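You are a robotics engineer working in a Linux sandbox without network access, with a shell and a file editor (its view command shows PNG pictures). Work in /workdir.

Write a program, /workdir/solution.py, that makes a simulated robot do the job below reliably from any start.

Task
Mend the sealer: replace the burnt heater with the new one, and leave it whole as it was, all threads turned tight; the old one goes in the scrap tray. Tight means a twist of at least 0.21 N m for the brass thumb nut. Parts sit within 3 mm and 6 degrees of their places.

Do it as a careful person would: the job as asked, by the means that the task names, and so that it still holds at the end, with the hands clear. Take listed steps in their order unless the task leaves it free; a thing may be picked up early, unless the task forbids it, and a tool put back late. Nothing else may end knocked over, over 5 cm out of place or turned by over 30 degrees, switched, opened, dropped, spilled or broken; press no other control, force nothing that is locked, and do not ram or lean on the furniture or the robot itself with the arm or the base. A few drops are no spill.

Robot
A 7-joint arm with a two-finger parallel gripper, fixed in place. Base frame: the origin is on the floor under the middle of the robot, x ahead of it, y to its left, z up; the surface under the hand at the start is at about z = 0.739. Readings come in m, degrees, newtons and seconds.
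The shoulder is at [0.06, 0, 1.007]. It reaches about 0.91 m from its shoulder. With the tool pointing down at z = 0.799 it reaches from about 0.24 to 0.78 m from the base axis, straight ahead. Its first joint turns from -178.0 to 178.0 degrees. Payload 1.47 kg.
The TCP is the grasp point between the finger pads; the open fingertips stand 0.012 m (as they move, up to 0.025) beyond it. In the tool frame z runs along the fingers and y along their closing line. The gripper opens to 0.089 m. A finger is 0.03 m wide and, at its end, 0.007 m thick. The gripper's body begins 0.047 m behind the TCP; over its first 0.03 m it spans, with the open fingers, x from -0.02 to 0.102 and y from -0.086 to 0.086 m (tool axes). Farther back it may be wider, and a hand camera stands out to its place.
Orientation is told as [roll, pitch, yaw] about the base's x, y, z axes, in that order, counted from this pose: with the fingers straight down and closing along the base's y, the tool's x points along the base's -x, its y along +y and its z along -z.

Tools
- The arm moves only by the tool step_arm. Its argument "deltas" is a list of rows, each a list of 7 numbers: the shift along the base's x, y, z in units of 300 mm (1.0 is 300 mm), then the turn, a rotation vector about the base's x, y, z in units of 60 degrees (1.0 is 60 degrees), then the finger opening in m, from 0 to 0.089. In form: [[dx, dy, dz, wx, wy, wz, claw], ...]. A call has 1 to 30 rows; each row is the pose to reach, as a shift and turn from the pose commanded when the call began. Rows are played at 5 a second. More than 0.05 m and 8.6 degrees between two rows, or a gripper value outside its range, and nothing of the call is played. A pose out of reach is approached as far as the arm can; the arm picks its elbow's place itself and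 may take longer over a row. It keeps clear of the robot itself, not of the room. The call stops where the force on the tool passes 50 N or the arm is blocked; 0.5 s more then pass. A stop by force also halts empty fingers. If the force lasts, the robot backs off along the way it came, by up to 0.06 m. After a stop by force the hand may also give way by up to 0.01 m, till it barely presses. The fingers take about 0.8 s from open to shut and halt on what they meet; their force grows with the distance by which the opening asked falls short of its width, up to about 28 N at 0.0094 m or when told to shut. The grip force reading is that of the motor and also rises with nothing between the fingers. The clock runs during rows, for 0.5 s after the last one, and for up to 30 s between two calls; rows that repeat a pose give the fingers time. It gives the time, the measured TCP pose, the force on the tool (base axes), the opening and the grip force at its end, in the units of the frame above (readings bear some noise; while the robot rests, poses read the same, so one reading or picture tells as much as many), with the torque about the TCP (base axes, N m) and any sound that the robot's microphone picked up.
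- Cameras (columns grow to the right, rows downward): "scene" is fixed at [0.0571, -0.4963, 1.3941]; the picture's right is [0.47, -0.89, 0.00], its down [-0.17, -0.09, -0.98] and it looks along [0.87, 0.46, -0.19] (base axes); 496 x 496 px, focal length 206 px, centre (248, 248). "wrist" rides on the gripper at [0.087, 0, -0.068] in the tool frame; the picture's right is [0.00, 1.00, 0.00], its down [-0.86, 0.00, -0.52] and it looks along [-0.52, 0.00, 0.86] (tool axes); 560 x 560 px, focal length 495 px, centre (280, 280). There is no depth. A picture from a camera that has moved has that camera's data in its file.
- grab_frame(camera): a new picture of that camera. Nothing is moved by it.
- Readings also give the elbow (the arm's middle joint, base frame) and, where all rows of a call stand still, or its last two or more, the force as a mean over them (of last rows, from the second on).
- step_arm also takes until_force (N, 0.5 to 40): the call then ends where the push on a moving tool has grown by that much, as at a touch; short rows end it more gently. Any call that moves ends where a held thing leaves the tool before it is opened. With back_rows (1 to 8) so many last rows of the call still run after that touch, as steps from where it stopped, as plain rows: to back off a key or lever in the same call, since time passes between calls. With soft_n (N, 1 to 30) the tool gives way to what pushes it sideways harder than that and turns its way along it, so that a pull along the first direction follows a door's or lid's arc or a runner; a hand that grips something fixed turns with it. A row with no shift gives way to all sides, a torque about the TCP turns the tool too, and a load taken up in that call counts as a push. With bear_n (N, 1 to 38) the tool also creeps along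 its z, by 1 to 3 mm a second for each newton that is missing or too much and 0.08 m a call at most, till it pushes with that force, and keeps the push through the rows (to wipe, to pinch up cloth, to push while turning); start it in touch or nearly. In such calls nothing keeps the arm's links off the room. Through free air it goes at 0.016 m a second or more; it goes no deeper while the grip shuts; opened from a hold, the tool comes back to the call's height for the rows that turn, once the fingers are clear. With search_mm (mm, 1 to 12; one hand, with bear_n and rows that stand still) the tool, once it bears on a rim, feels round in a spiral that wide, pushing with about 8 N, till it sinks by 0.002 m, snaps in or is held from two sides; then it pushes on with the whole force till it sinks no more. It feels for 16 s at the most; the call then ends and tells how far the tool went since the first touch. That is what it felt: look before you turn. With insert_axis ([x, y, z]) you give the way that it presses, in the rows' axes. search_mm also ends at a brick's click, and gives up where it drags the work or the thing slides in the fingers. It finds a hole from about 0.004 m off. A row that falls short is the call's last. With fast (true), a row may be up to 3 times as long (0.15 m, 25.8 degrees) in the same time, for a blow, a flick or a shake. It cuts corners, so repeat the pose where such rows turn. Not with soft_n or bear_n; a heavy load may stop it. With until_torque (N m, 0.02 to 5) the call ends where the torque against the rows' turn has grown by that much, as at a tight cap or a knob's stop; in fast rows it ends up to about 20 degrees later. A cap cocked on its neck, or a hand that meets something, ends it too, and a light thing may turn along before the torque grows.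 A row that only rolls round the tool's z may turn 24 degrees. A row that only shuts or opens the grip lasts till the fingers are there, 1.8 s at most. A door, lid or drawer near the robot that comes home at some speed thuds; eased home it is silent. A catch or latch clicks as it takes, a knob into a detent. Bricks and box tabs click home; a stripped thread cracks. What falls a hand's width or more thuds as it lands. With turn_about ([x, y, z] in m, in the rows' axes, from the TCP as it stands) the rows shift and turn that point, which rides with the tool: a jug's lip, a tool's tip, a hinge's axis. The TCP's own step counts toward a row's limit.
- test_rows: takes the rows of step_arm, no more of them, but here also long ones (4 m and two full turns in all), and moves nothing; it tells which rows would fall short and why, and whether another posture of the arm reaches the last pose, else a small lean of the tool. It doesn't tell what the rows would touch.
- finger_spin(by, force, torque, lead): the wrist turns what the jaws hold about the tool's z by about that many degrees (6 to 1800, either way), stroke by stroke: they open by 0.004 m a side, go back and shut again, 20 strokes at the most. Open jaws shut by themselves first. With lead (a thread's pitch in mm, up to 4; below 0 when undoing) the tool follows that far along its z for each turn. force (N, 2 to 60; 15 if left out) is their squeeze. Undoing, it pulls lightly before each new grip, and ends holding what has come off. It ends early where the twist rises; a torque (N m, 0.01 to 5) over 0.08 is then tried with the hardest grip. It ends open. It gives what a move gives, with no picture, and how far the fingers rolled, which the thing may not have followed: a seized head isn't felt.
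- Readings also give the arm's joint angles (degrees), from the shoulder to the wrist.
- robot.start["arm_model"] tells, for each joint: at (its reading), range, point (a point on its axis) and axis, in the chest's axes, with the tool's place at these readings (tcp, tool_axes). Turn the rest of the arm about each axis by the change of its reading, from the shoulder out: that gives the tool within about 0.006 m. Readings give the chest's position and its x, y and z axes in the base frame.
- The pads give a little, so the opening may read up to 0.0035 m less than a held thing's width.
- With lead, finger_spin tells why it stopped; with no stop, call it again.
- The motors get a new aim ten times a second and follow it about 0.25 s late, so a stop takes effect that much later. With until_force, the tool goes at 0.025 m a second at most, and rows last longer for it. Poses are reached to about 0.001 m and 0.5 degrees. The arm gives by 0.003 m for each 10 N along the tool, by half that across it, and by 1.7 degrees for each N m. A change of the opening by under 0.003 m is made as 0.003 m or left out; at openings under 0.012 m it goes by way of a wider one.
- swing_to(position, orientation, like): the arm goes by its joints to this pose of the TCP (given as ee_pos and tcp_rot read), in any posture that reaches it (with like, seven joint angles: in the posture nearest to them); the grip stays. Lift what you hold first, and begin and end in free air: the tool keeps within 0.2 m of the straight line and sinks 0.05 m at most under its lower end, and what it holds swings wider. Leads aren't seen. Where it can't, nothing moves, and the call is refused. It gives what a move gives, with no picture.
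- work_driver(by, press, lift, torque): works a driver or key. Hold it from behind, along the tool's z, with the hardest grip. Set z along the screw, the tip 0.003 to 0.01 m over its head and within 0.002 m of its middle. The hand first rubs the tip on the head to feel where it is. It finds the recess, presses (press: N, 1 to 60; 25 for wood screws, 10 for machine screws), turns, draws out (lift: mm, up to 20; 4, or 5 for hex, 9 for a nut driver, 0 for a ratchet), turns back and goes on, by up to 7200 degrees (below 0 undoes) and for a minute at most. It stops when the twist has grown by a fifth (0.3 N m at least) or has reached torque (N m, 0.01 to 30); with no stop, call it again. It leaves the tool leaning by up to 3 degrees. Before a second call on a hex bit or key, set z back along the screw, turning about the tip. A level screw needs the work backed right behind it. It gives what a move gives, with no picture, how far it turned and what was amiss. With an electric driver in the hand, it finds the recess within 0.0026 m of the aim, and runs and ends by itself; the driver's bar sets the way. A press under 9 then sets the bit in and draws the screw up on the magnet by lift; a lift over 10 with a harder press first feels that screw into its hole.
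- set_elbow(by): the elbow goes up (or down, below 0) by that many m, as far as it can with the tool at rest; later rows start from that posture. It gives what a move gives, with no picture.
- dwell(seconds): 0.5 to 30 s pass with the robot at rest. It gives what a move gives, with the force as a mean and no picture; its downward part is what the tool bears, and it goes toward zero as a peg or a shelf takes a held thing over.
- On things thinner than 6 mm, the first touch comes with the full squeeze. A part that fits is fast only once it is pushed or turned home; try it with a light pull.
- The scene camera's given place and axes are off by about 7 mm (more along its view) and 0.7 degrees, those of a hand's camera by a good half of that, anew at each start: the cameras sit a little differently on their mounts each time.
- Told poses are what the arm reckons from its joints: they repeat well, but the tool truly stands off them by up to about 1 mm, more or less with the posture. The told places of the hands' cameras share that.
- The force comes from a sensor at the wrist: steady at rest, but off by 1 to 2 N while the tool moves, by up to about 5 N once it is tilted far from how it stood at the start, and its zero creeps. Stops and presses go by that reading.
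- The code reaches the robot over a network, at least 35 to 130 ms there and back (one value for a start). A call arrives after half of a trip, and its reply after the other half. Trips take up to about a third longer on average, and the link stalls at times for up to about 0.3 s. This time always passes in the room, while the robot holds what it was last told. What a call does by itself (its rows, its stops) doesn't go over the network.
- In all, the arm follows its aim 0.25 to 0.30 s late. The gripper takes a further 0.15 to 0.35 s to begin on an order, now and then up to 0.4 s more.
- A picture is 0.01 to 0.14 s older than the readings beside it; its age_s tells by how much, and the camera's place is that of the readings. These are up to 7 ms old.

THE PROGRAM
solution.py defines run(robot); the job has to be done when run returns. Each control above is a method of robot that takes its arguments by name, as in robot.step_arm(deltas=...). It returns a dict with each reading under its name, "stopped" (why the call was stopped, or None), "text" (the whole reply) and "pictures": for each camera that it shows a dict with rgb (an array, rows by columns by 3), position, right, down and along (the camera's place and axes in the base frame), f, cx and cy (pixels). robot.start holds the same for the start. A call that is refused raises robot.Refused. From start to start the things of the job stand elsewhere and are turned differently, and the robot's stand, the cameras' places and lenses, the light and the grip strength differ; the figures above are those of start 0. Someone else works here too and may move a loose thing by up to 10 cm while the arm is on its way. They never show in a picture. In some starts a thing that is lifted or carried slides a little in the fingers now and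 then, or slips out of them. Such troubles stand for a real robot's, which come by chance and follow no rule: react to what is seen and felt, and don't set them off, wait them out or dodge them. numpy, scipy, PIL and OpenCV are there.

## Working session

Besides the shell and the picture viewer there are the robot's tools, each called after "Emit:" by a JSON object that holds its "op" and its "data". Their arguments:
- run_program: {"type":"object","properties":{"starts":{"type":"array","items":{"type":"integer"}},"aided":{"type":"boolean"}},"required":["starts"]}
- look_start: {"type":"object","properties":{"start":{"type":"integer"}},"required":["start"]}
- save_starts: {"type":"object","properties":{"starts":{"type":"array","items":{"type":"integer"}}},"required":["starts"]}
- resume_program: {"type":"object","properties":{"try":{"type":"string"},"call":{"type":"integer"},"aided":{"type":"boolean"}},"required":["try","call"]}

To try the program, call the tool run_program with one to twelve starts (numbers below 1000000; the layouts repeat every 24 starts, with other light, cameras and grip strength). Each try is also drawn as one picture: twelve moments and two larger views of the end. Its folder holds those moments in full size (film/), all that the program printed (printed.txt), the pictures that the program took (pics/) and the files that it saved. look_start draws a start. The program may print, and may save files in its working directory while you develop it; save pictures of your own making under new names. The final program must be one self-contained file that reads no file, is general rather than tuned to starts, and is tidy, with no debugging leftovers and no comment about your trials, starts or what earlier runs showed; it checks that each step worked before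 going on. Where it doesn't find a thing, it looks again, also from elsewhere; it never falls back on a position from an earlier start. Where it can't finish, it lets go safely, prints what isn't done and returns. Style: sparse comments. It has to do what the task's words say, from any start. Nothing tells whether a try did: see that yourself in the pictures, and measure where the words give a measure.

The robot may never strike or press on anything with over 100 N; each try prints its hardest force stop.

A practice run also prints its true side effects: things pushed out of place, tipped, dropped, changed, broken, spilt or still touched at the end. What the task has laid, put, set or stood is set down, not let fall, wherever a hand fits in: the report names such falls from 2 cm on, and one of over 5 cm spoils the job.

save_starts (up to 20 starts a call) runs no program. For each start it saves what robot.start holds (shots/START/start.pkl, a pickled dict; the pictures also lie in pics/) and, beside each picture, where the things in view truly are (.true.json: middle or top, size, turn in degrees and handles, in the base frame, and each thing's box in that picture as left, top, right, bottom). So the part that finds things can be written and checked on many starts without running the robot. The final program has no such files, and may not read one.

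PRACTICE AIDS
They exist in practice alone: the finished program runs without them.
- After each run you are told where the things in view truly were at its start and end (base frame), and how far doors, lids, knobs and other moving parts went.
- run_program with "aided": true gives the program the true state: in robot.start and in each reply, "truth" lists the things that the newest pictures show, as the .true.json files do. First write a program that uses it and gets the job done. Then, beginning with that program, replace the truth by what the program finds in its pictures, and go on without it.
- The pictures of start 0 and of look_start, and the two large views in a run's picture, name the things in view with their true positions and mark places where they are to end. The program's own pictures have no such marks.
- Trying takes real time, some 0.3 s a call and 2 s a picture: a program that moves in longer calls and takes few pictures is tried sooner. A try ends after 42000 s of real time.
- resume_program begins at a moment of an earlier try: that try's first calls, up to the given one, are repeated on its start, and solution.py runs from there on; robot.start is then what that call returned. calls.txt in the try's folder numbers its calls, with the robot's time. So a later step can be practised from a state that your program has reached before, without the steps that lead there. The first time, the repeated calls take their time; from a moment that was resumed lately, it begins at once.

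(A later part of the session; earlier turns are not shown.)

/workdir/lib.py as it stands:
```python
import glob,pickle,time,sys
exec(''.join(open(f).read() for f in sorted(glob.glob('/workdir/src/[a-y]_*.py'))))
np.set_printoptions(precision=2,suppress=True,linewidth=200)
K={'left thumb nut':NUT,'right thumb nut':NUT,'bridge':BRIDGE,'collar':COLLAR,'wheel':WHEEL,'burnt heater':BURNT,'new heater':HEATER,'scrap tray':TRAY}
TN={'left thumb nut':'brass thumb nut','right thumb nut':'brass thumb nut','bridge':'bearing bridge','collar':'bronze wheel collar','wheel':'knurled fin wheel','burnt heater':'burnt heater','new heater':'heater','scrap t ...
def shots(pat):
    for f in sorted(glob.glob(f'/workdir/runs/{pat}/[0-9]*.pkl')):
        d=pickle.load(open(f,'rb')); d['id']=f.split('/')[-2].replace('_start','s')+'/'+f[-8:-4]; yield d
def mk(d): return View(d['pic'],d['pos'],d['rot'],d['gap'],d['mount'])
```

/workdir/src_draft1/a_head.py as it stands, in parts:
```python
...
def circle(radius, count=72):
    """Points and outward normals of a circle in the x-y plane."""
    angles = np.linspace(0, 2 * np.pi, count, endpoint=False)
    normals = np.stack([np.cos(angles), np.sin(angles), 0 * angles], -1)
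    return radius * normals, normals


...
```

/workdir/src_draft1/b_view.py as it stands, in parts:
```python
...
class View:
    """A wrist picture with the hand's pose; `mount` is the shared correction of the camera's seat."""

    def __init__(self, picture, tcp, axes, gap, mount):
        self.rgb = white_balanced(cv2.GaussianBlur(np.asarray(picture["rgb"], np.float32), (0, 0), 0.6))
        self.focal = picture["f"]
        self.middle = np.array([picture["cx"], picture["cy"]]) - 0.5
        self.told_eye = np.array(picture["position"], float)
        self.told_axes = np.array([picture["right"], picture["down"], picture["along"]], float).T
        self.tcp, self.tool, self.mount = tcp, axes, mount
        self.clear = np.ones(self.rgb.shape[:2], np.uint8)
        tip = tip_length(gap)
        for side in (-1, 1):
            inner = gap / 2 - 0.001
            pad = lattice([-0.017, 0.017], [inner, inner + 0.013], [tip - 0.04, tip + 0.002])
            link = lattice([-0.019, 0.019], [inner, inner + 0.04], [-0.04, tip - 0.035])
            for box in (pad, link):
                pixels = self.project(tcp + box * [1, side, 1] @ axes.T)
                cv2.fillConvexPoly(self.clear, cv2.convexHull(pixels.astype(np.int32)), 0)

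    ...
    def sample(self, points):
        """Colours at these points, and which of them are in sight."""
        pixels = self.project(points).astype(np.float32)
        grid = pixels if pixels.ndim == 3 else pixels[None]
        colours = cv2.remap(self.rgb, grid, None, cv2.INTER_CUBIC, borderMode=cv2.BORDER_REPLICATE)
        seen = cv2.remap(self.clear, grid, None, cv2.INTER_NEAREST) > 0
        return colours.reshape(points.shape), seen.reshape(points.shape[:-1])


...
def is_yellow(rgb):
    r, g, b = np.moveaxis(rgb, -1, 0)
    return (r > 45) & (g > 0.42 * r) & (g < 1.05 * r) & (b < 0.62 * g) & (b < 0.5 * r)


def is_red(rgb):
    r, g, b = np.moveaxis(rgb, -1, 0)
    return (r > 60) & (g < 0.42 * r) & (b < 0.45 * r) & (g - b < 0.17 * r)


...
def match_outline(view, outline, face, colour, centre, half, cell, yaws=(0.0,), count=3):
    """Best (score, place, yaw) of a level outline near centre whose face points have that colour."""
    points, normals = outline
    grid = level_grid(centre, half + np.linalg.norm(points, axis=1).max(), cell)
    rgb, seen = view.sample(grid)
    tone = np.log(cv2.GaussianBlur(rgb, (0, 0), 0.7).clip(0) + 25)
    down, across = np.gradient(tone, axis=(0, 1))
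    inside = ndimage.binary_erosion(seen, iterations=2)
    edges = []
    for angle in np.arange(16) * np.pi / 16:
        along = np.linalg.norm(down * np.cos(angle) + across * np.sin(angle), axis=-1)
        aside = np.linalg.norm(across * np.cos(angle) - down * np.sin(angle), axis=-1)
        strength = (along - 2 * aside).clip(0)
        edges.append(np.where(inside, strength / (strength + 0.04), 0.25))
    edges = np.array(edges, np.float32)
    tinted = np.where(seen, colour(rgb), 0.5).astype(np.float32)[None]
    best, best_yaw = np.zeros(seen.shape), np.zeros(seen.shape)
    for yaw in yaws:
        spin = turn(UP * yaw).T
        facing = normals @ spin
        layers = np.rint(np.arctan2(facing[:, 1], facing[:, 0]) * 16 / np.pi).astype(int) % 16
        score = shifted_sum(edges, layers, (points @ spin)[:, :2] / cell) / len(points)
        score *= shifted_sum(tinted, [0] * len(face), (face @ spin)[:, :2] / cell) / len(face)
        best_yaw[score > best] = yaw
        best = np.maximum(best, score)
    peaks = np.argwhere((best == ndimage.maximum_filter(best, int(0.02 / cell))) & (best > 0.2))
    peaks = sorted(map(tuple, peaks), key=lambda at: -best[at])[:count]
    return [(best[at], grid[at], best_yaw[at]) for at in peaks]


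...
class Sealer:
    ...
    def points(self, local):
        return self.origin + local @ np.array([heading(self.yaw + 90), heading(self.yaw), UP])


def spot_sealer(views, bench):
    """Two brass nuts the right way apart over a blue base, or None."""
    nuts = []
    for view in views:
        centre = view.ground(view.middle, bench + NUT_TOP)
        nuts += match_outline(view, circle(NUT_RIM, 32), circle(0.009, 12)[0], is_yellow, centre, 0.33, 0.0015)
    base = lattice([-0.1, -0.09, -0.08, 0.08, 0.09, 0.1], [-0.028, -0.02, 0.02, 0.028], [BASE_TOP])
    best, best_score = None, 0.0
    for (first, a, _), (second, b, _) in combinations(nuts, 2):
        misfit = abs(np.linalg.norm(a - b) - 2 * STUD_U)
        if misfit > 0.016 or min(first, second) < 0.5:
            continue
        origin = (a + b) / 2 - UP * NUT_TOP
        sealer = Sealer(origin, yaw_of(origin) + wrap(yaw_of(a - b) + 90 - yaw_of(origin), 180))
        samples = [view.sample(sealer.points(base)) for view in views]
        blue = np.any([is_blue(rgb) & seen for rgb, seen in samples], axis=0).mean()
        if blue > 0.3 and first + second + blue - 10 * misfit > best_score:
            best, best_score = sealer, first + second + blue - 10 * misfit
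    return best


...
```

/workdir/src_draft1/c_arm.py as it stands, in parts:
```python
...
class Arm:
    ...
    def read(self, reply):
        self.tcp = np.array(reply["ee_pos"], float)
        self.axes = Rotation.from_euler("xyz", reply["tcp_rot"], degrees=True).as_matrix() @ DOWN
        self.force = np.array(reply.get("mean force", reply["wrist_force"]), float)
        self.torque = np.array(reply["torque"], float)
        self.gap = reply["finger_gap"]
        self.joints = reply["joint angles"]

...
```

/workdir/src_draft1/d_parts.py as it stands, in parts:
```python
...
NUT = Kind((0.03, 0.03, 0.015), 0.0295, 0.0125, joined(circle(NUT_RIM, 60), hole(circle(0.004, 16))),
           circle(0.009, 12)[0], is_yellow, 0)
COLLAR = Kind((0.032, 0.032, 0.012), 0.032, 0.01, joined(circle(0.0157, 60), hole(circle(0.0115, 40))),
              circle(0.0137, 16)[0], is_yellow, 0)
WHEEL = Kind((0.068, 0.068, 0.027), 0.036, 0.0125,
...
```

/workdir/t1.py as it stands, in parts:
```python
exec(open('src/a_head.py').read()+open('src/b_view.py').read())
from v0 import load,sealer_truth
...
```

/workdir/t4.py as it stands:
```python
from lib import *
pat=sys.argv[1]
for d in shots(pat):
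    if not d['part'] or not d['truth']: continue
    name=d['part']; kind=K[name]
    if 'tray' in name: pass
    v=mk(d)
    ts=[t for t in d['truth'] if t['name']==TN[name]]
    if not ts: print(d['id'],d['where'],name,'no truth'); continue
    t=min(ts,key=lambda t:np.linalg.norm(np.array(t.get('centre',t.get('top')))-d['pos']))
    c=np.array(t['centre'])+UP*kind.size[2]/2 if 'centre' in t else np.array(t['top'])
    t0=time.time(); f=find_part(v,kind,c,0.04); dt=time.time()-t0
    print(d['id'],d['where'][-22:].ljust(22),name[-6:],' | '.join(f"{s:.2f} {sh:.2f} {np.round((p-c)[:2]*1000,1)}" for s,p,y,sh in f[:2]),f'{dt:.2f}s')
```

View /workdir/pics/m1.png

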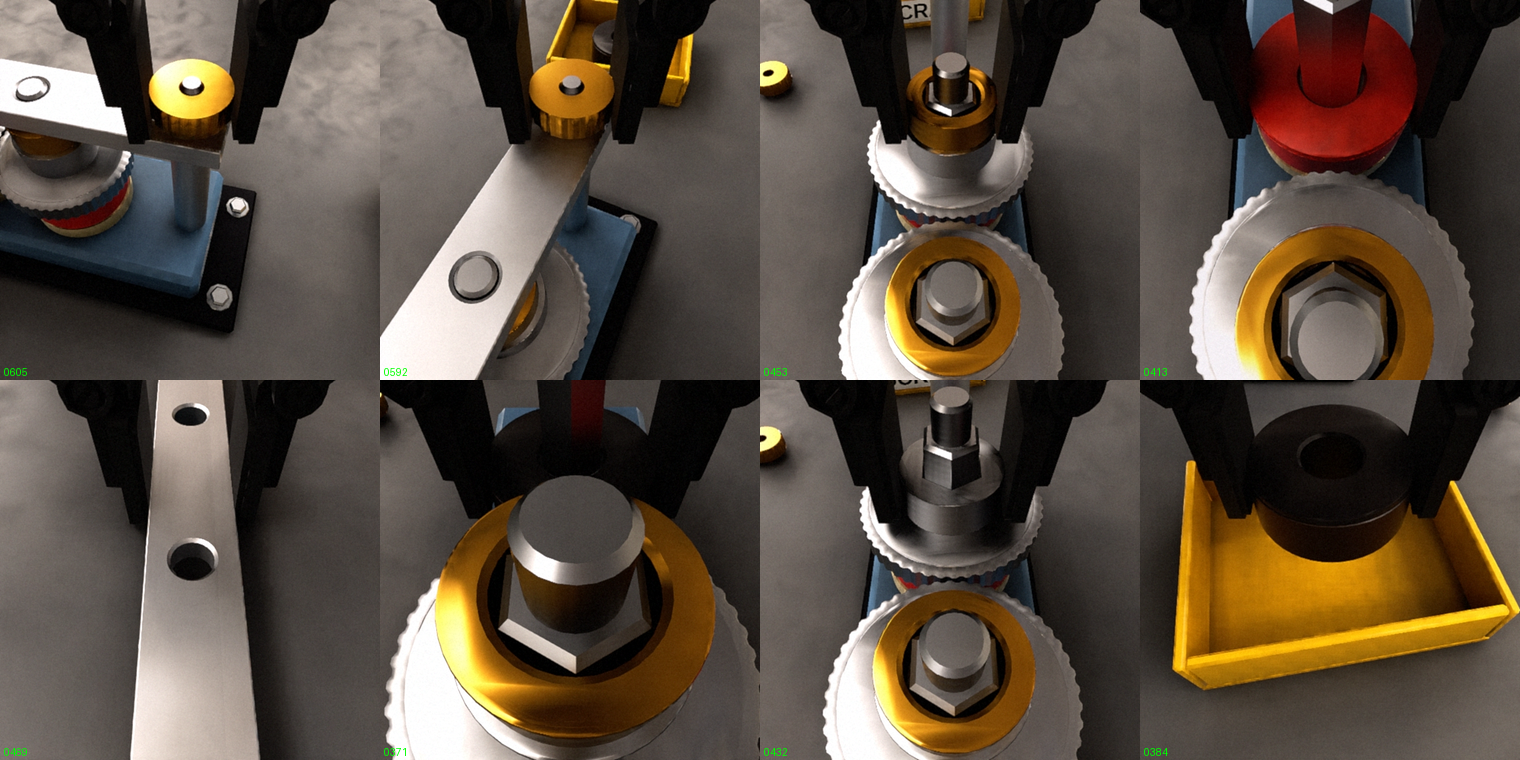

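```bash
cd /workdir && python3 - <<'EOF'
import re
def sub(f,a,b,n=1):
    s=open(f).read(); assert s.count(a)>=1,(f,a); open(f,'w').write(s.replace(a,b) if n==0 else s.replace(a,b,n))
f='src/b_view.py'
sub(f,"self.tcp, self.tool, self.mount = tcp, axes, mount","self.tcp, self.tool, self.gap, self.mount = tcp, axes, gap, mount")
sub(f,'''        seen = cv2.remap(self.clear, grid, None, cv2.INTER_NEAREST) > 0
        return colours.reshape(points.shape), seen.reshape(points.shape[:-1])
''','''        cover = cv2.remap(self.cover, grid, None, cv2.INTER_NEAREST).reshape(points.shape[:-1])
        between = np.abs((points - self.tcp) @ self.tool[:, 1]) < self.gap / 2 + 0.002
        return colours.reshape(points.shape), (cover == self.CLEAR) | (cover == self.FINGER) & between
''')
sub(f,"self.clear = np.ones(self.rgb.shape[:2], np.uint8)","self.cover = np.full(self.rgb.shape[:2], self.CLEAR, np.uint8)")
sub(f,"cv2.fillConvexPoly(self.clear, cv2.convexHull(pixels.astype(np.int32)), 0)","cv2.fillConvexPoly(self.cover, cv2.convexHull(pixels.astype(np.int32)), self.FINGER)")
sub(f,'''camera's seat."""

    def __init__(self, picture''','''camera's seat."""

    CLEAR, FINGER = 1, 2

    def __init__(self, picture''')
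sub(f,'''def is_red(rgb):''','''def is_brass(rgb):
    r, g, b = np.moveaxis(rgb, -1, 0)
    return is_yellow(rgb) | (np.minimum(r, g) > 200) & (b < 0.88 * g)


def is_red(rgb):''')
sub(f,"return (r > 45) & (g > 0.42 * r)","return (r > 30) & (g > 0.42 * r)")
sub(f,"circle(0.009, 12)[0], is_yellow,","circle(0.009, 12)[0], is_brass,",0)
sub(f,'''    peaks = np.argwhere((best == ndimage.maximum_filter(best, int(0.02 / cell))) & (best > 0.2))
''','''    best[np.abs(grid - centre).max(-1) > half] = 0.0
    peaks = np.argwhere((best == ndimage.maximum_filter(best, int(0.02 / cell))) & (best > 0.2))
''')
f='src/d_parts.py'
sub(f,"circle(0.009, 12)[0], is_yellow, 0)","circle(0.009, 12)[0], is_brass, 0)")
sub(f,"circle(0.0137, 16)[0], is_yellow, 0)","circle(0.0137, 16)[0], is_brass, 0)")
EOF
python3 t4.py '008_start[05]' | cut -c4-120
```

```text
s0/0138 unscrew                mb nut 0.81 0.79 [0.3 0.4] 0.13s
s0/0150 unscrew                mb nut 0.84 0.78 [-0.8  0.6] 0.09s
s0/0154 unscrew.draw_off       mb nut 0.81 0.78 [0.  0.2] 0.11s
s0/0158 lay_aside.set_down     mb nut 0.79 0.79 [ 0.4 -0.8] 0.10s
s0/0257 unscrew                mb nut 0.79 0.79 [-0.3  1. ] 0.10s
s0/0269 unscrew                mb nut 0.78 0.80 [ 0.5 -0.3] 0.11s
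s0/0273 unscrew.draw_off       mb nut 0.79 0.79 [ 0.2 -0.2] 0.11s
s0/0280 lay_aside.set_down     mb nut 0.82 0.79 [ 0.3 -0.2] 0.10s
s0/0286 lift_off               bridge 0.54 0.86 [ 0.1 -0.9] | 0.25 0.46 [-31.2  13.1] 0.34s
s0/0297 lift_off               bridge 0.38 0.83 [ 0.1 -1.2] | 0.28 0.59 [  3.3 -15.1] 0.37s
s0/0300 lift_off.draw_off      bridge 0.42 0.84 [-0.1 -0. ] | 0.29 0.49 [  3.8 -12.8] 0.39s
s0/0306 lay_aside.set_down     bridge 0.45 0.89 [-0.5 -0.8] | 0.30 0.63 [  6.1 -30.6] 0.37s
s0/0312 lift_off               collar 0.74 0.75 [ 0.1 -0.3] 0.07s
s0/0323 lift_off               collar 0.36 0.54 [ 0.8 -0.3] 0.12s
s0/0326 lift_off.draw_off      collar 0.57 0.64 [-0.1 -0.9] 0.11s
s0/0332 lay_aside.set_down     collar 0.59 0.67 [ 0.1 -0.8] 0.11s
s0/0338 lift_off               wheel 0.67 0.85 [ 0.2 -0.1] | 0.22 0.57 [-19.   -4.1] 0.15s
s0/0346 lift_off               wheel 0.51 0.74 [ 0.3 -0.1] | 0.37 0.53 [-2.7 12.3] 0.17s
s0/0349 lift_off.draw_off      wheel 0.74 0.77 [-0.3 -0.3] | 0.33 0.60 [ 13.  -23.2] 0.16s
s0/0355 lay_aside.set_down     wheel 0.77 0.82 [-0.4 -0.2] | 0.33 0.59 [  4.9 -22.6] 0.17s
s0/0361 lift_off               heater 0.68 0.79 [ 0.1 -0.3] 0.06s
s0/0369 lift_off               heater 0.41 0.67 [ 0.1 -0.7] 0.16s
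s0/0372 lift_off.draw_off      heater 0.60 0.74 [-0.2 -0.9] | 0.23 0.61 [  7.3 -15.1] 0.13s
s0/0378 rap.lay_aside.set_down heater 0.63 0.74 [-0.2 -0.2] | 0.24 0.53 [  7.  -14.6] 0.15s
s0/0385 scrap.pick_up.sight    heater 0.73 0.86 [ 0.5 -0.7] 0.09s
s0/0396 scrap.pick_up          heater 0.61 0.93 [-0.1 -0.8] 0.14s
s5/0137 unscrew                mb nut 0.82 0.84 [0.1 0.3] 0.10s
s5/0149 unscrew                mb nut 0.79 0.78 [0.3 0.4] 0.11s
s5/0153 unscrew.draw_off       mb nut 0.77 0.75 [-0.2 -0. ] 0.11s
s5/0160 lay_aside.set_down     mb nut 0.75 0.78 [0.1 0.6] 0.10s
s5/0307 unscrew                mb nut 0.65 0.78 [-0.  0.] 0.10s
s5/0317 unscrew                mb nut 0.71 0.78 [0.2 0.7] 0.10s
s5/0327 unscrew                mb nut 0.65 0.78 [0.3 0.3] 0.10s
s5/0335 unscrew                mb nut 0.62 0.76 [-0.  -0.5] 0.10s
s5/0339 unscrew.draw_off       mb nut 0.63 0.75 [0.4 0.2] 0.11s
s5/0344 lay_aside.set_down     mb nut 0.61 0.75 [0.4 0.5] 0.10s
s5/0350 lift_off               bridge 0.57 0.80 [-0.   0.5] | 0.37 0.59 [18.6 25.6] 0.35s
s5/0361 lift_off               bridge 0.42 0.82 [-0.2  0.8] | 0.30 0.65 [ 21.3 -20.4] 0.32s
s5/0364 lift_off.draw_off      bridge 0.46 0.75 [ 0.5 -0.2] | 0.30 0.71 [ 19.1 -18.5] 0.35s
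s5/0370 lay_aside.set_down     bridge 0.50 0.79 [-0.1 -0.1] | 0.33 0.72 [ 20.6 -20.6] 0.35s
s5/0376 lift_off               collar 0.71 0.82 [0.1 0.1] 0.06s
s5/0387 lift_off               collar 0.35 0.76 [0.4 0.5] 0.11s
s5/0390 lift_off.draw_off      collar 0.51 0.64 [0.2 0.2] 0.11s
s5/0396 lay_aside.set_down     collar 0.52 0.81 [0.2 0.4] 0.11s
s5/0402 lift_off               wheel 0.59 0.80 [0.5 0. ] | 0.27 0.60 [20.3 -4. ] 0.15s
s5/0408 lift_off               wheel 0.52 0.88 [ 0.8 -0.2] | 0.29 0.63 [ 24.3 -12.3] 0.16s
s5/0411 lift_off.draw_off      wheel 0.67 0.85 [ 0.5 -0.3] | 0.30 0.61 [ 24.1 -12. ] 0.14s
s5/0417 lay_aside.set_down     wheel 0.66 0.74 [ 1.2 -0.5] | 0.31 0.58 [ 14.7 -23.3] 0.16s
s5/0423 lift_off               heater 0.55 0.82 [ 0.5 -0.2] 0.06s
s5/0434 lift_off               heater 0.26 0.77 [0.1 0.7] | 0.20 0.55 [-12.5  13. ] 0.14s
s5/0437 lift_off.draw_off      heater 0.39 0.67 [ 0.2 -0.1] | 0.21 0.62 [  8.8 -15.9] 0.14s
s5/0440 scrap.sight            p tray 0.52 0.86 [ 2.  -7.5] | 0.47 0.91 [0.  4.6] 0.47s
s5/0446 scrap.set_down         heater 0.48 0.84 [0.5 0.4] | 0.24 0.68 [ -0.1 -15.4] 0.13s
s5/0453 fit.pick_up.sight      heater 0.76 0.97 [ 0.6 -0.2] 0.07s
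s5/0462 fit.pick_up            heater 0.72 0.71 [0.7 0.7] 0.14s
s5/0469 fit.slide_on           heater 0.70 0.87 [ 0.8 -0.2] 0.14s
s5/0472 fit.slide_on           heater 0.75 0.86 [ 0.4 -0.7] 0.14s
```

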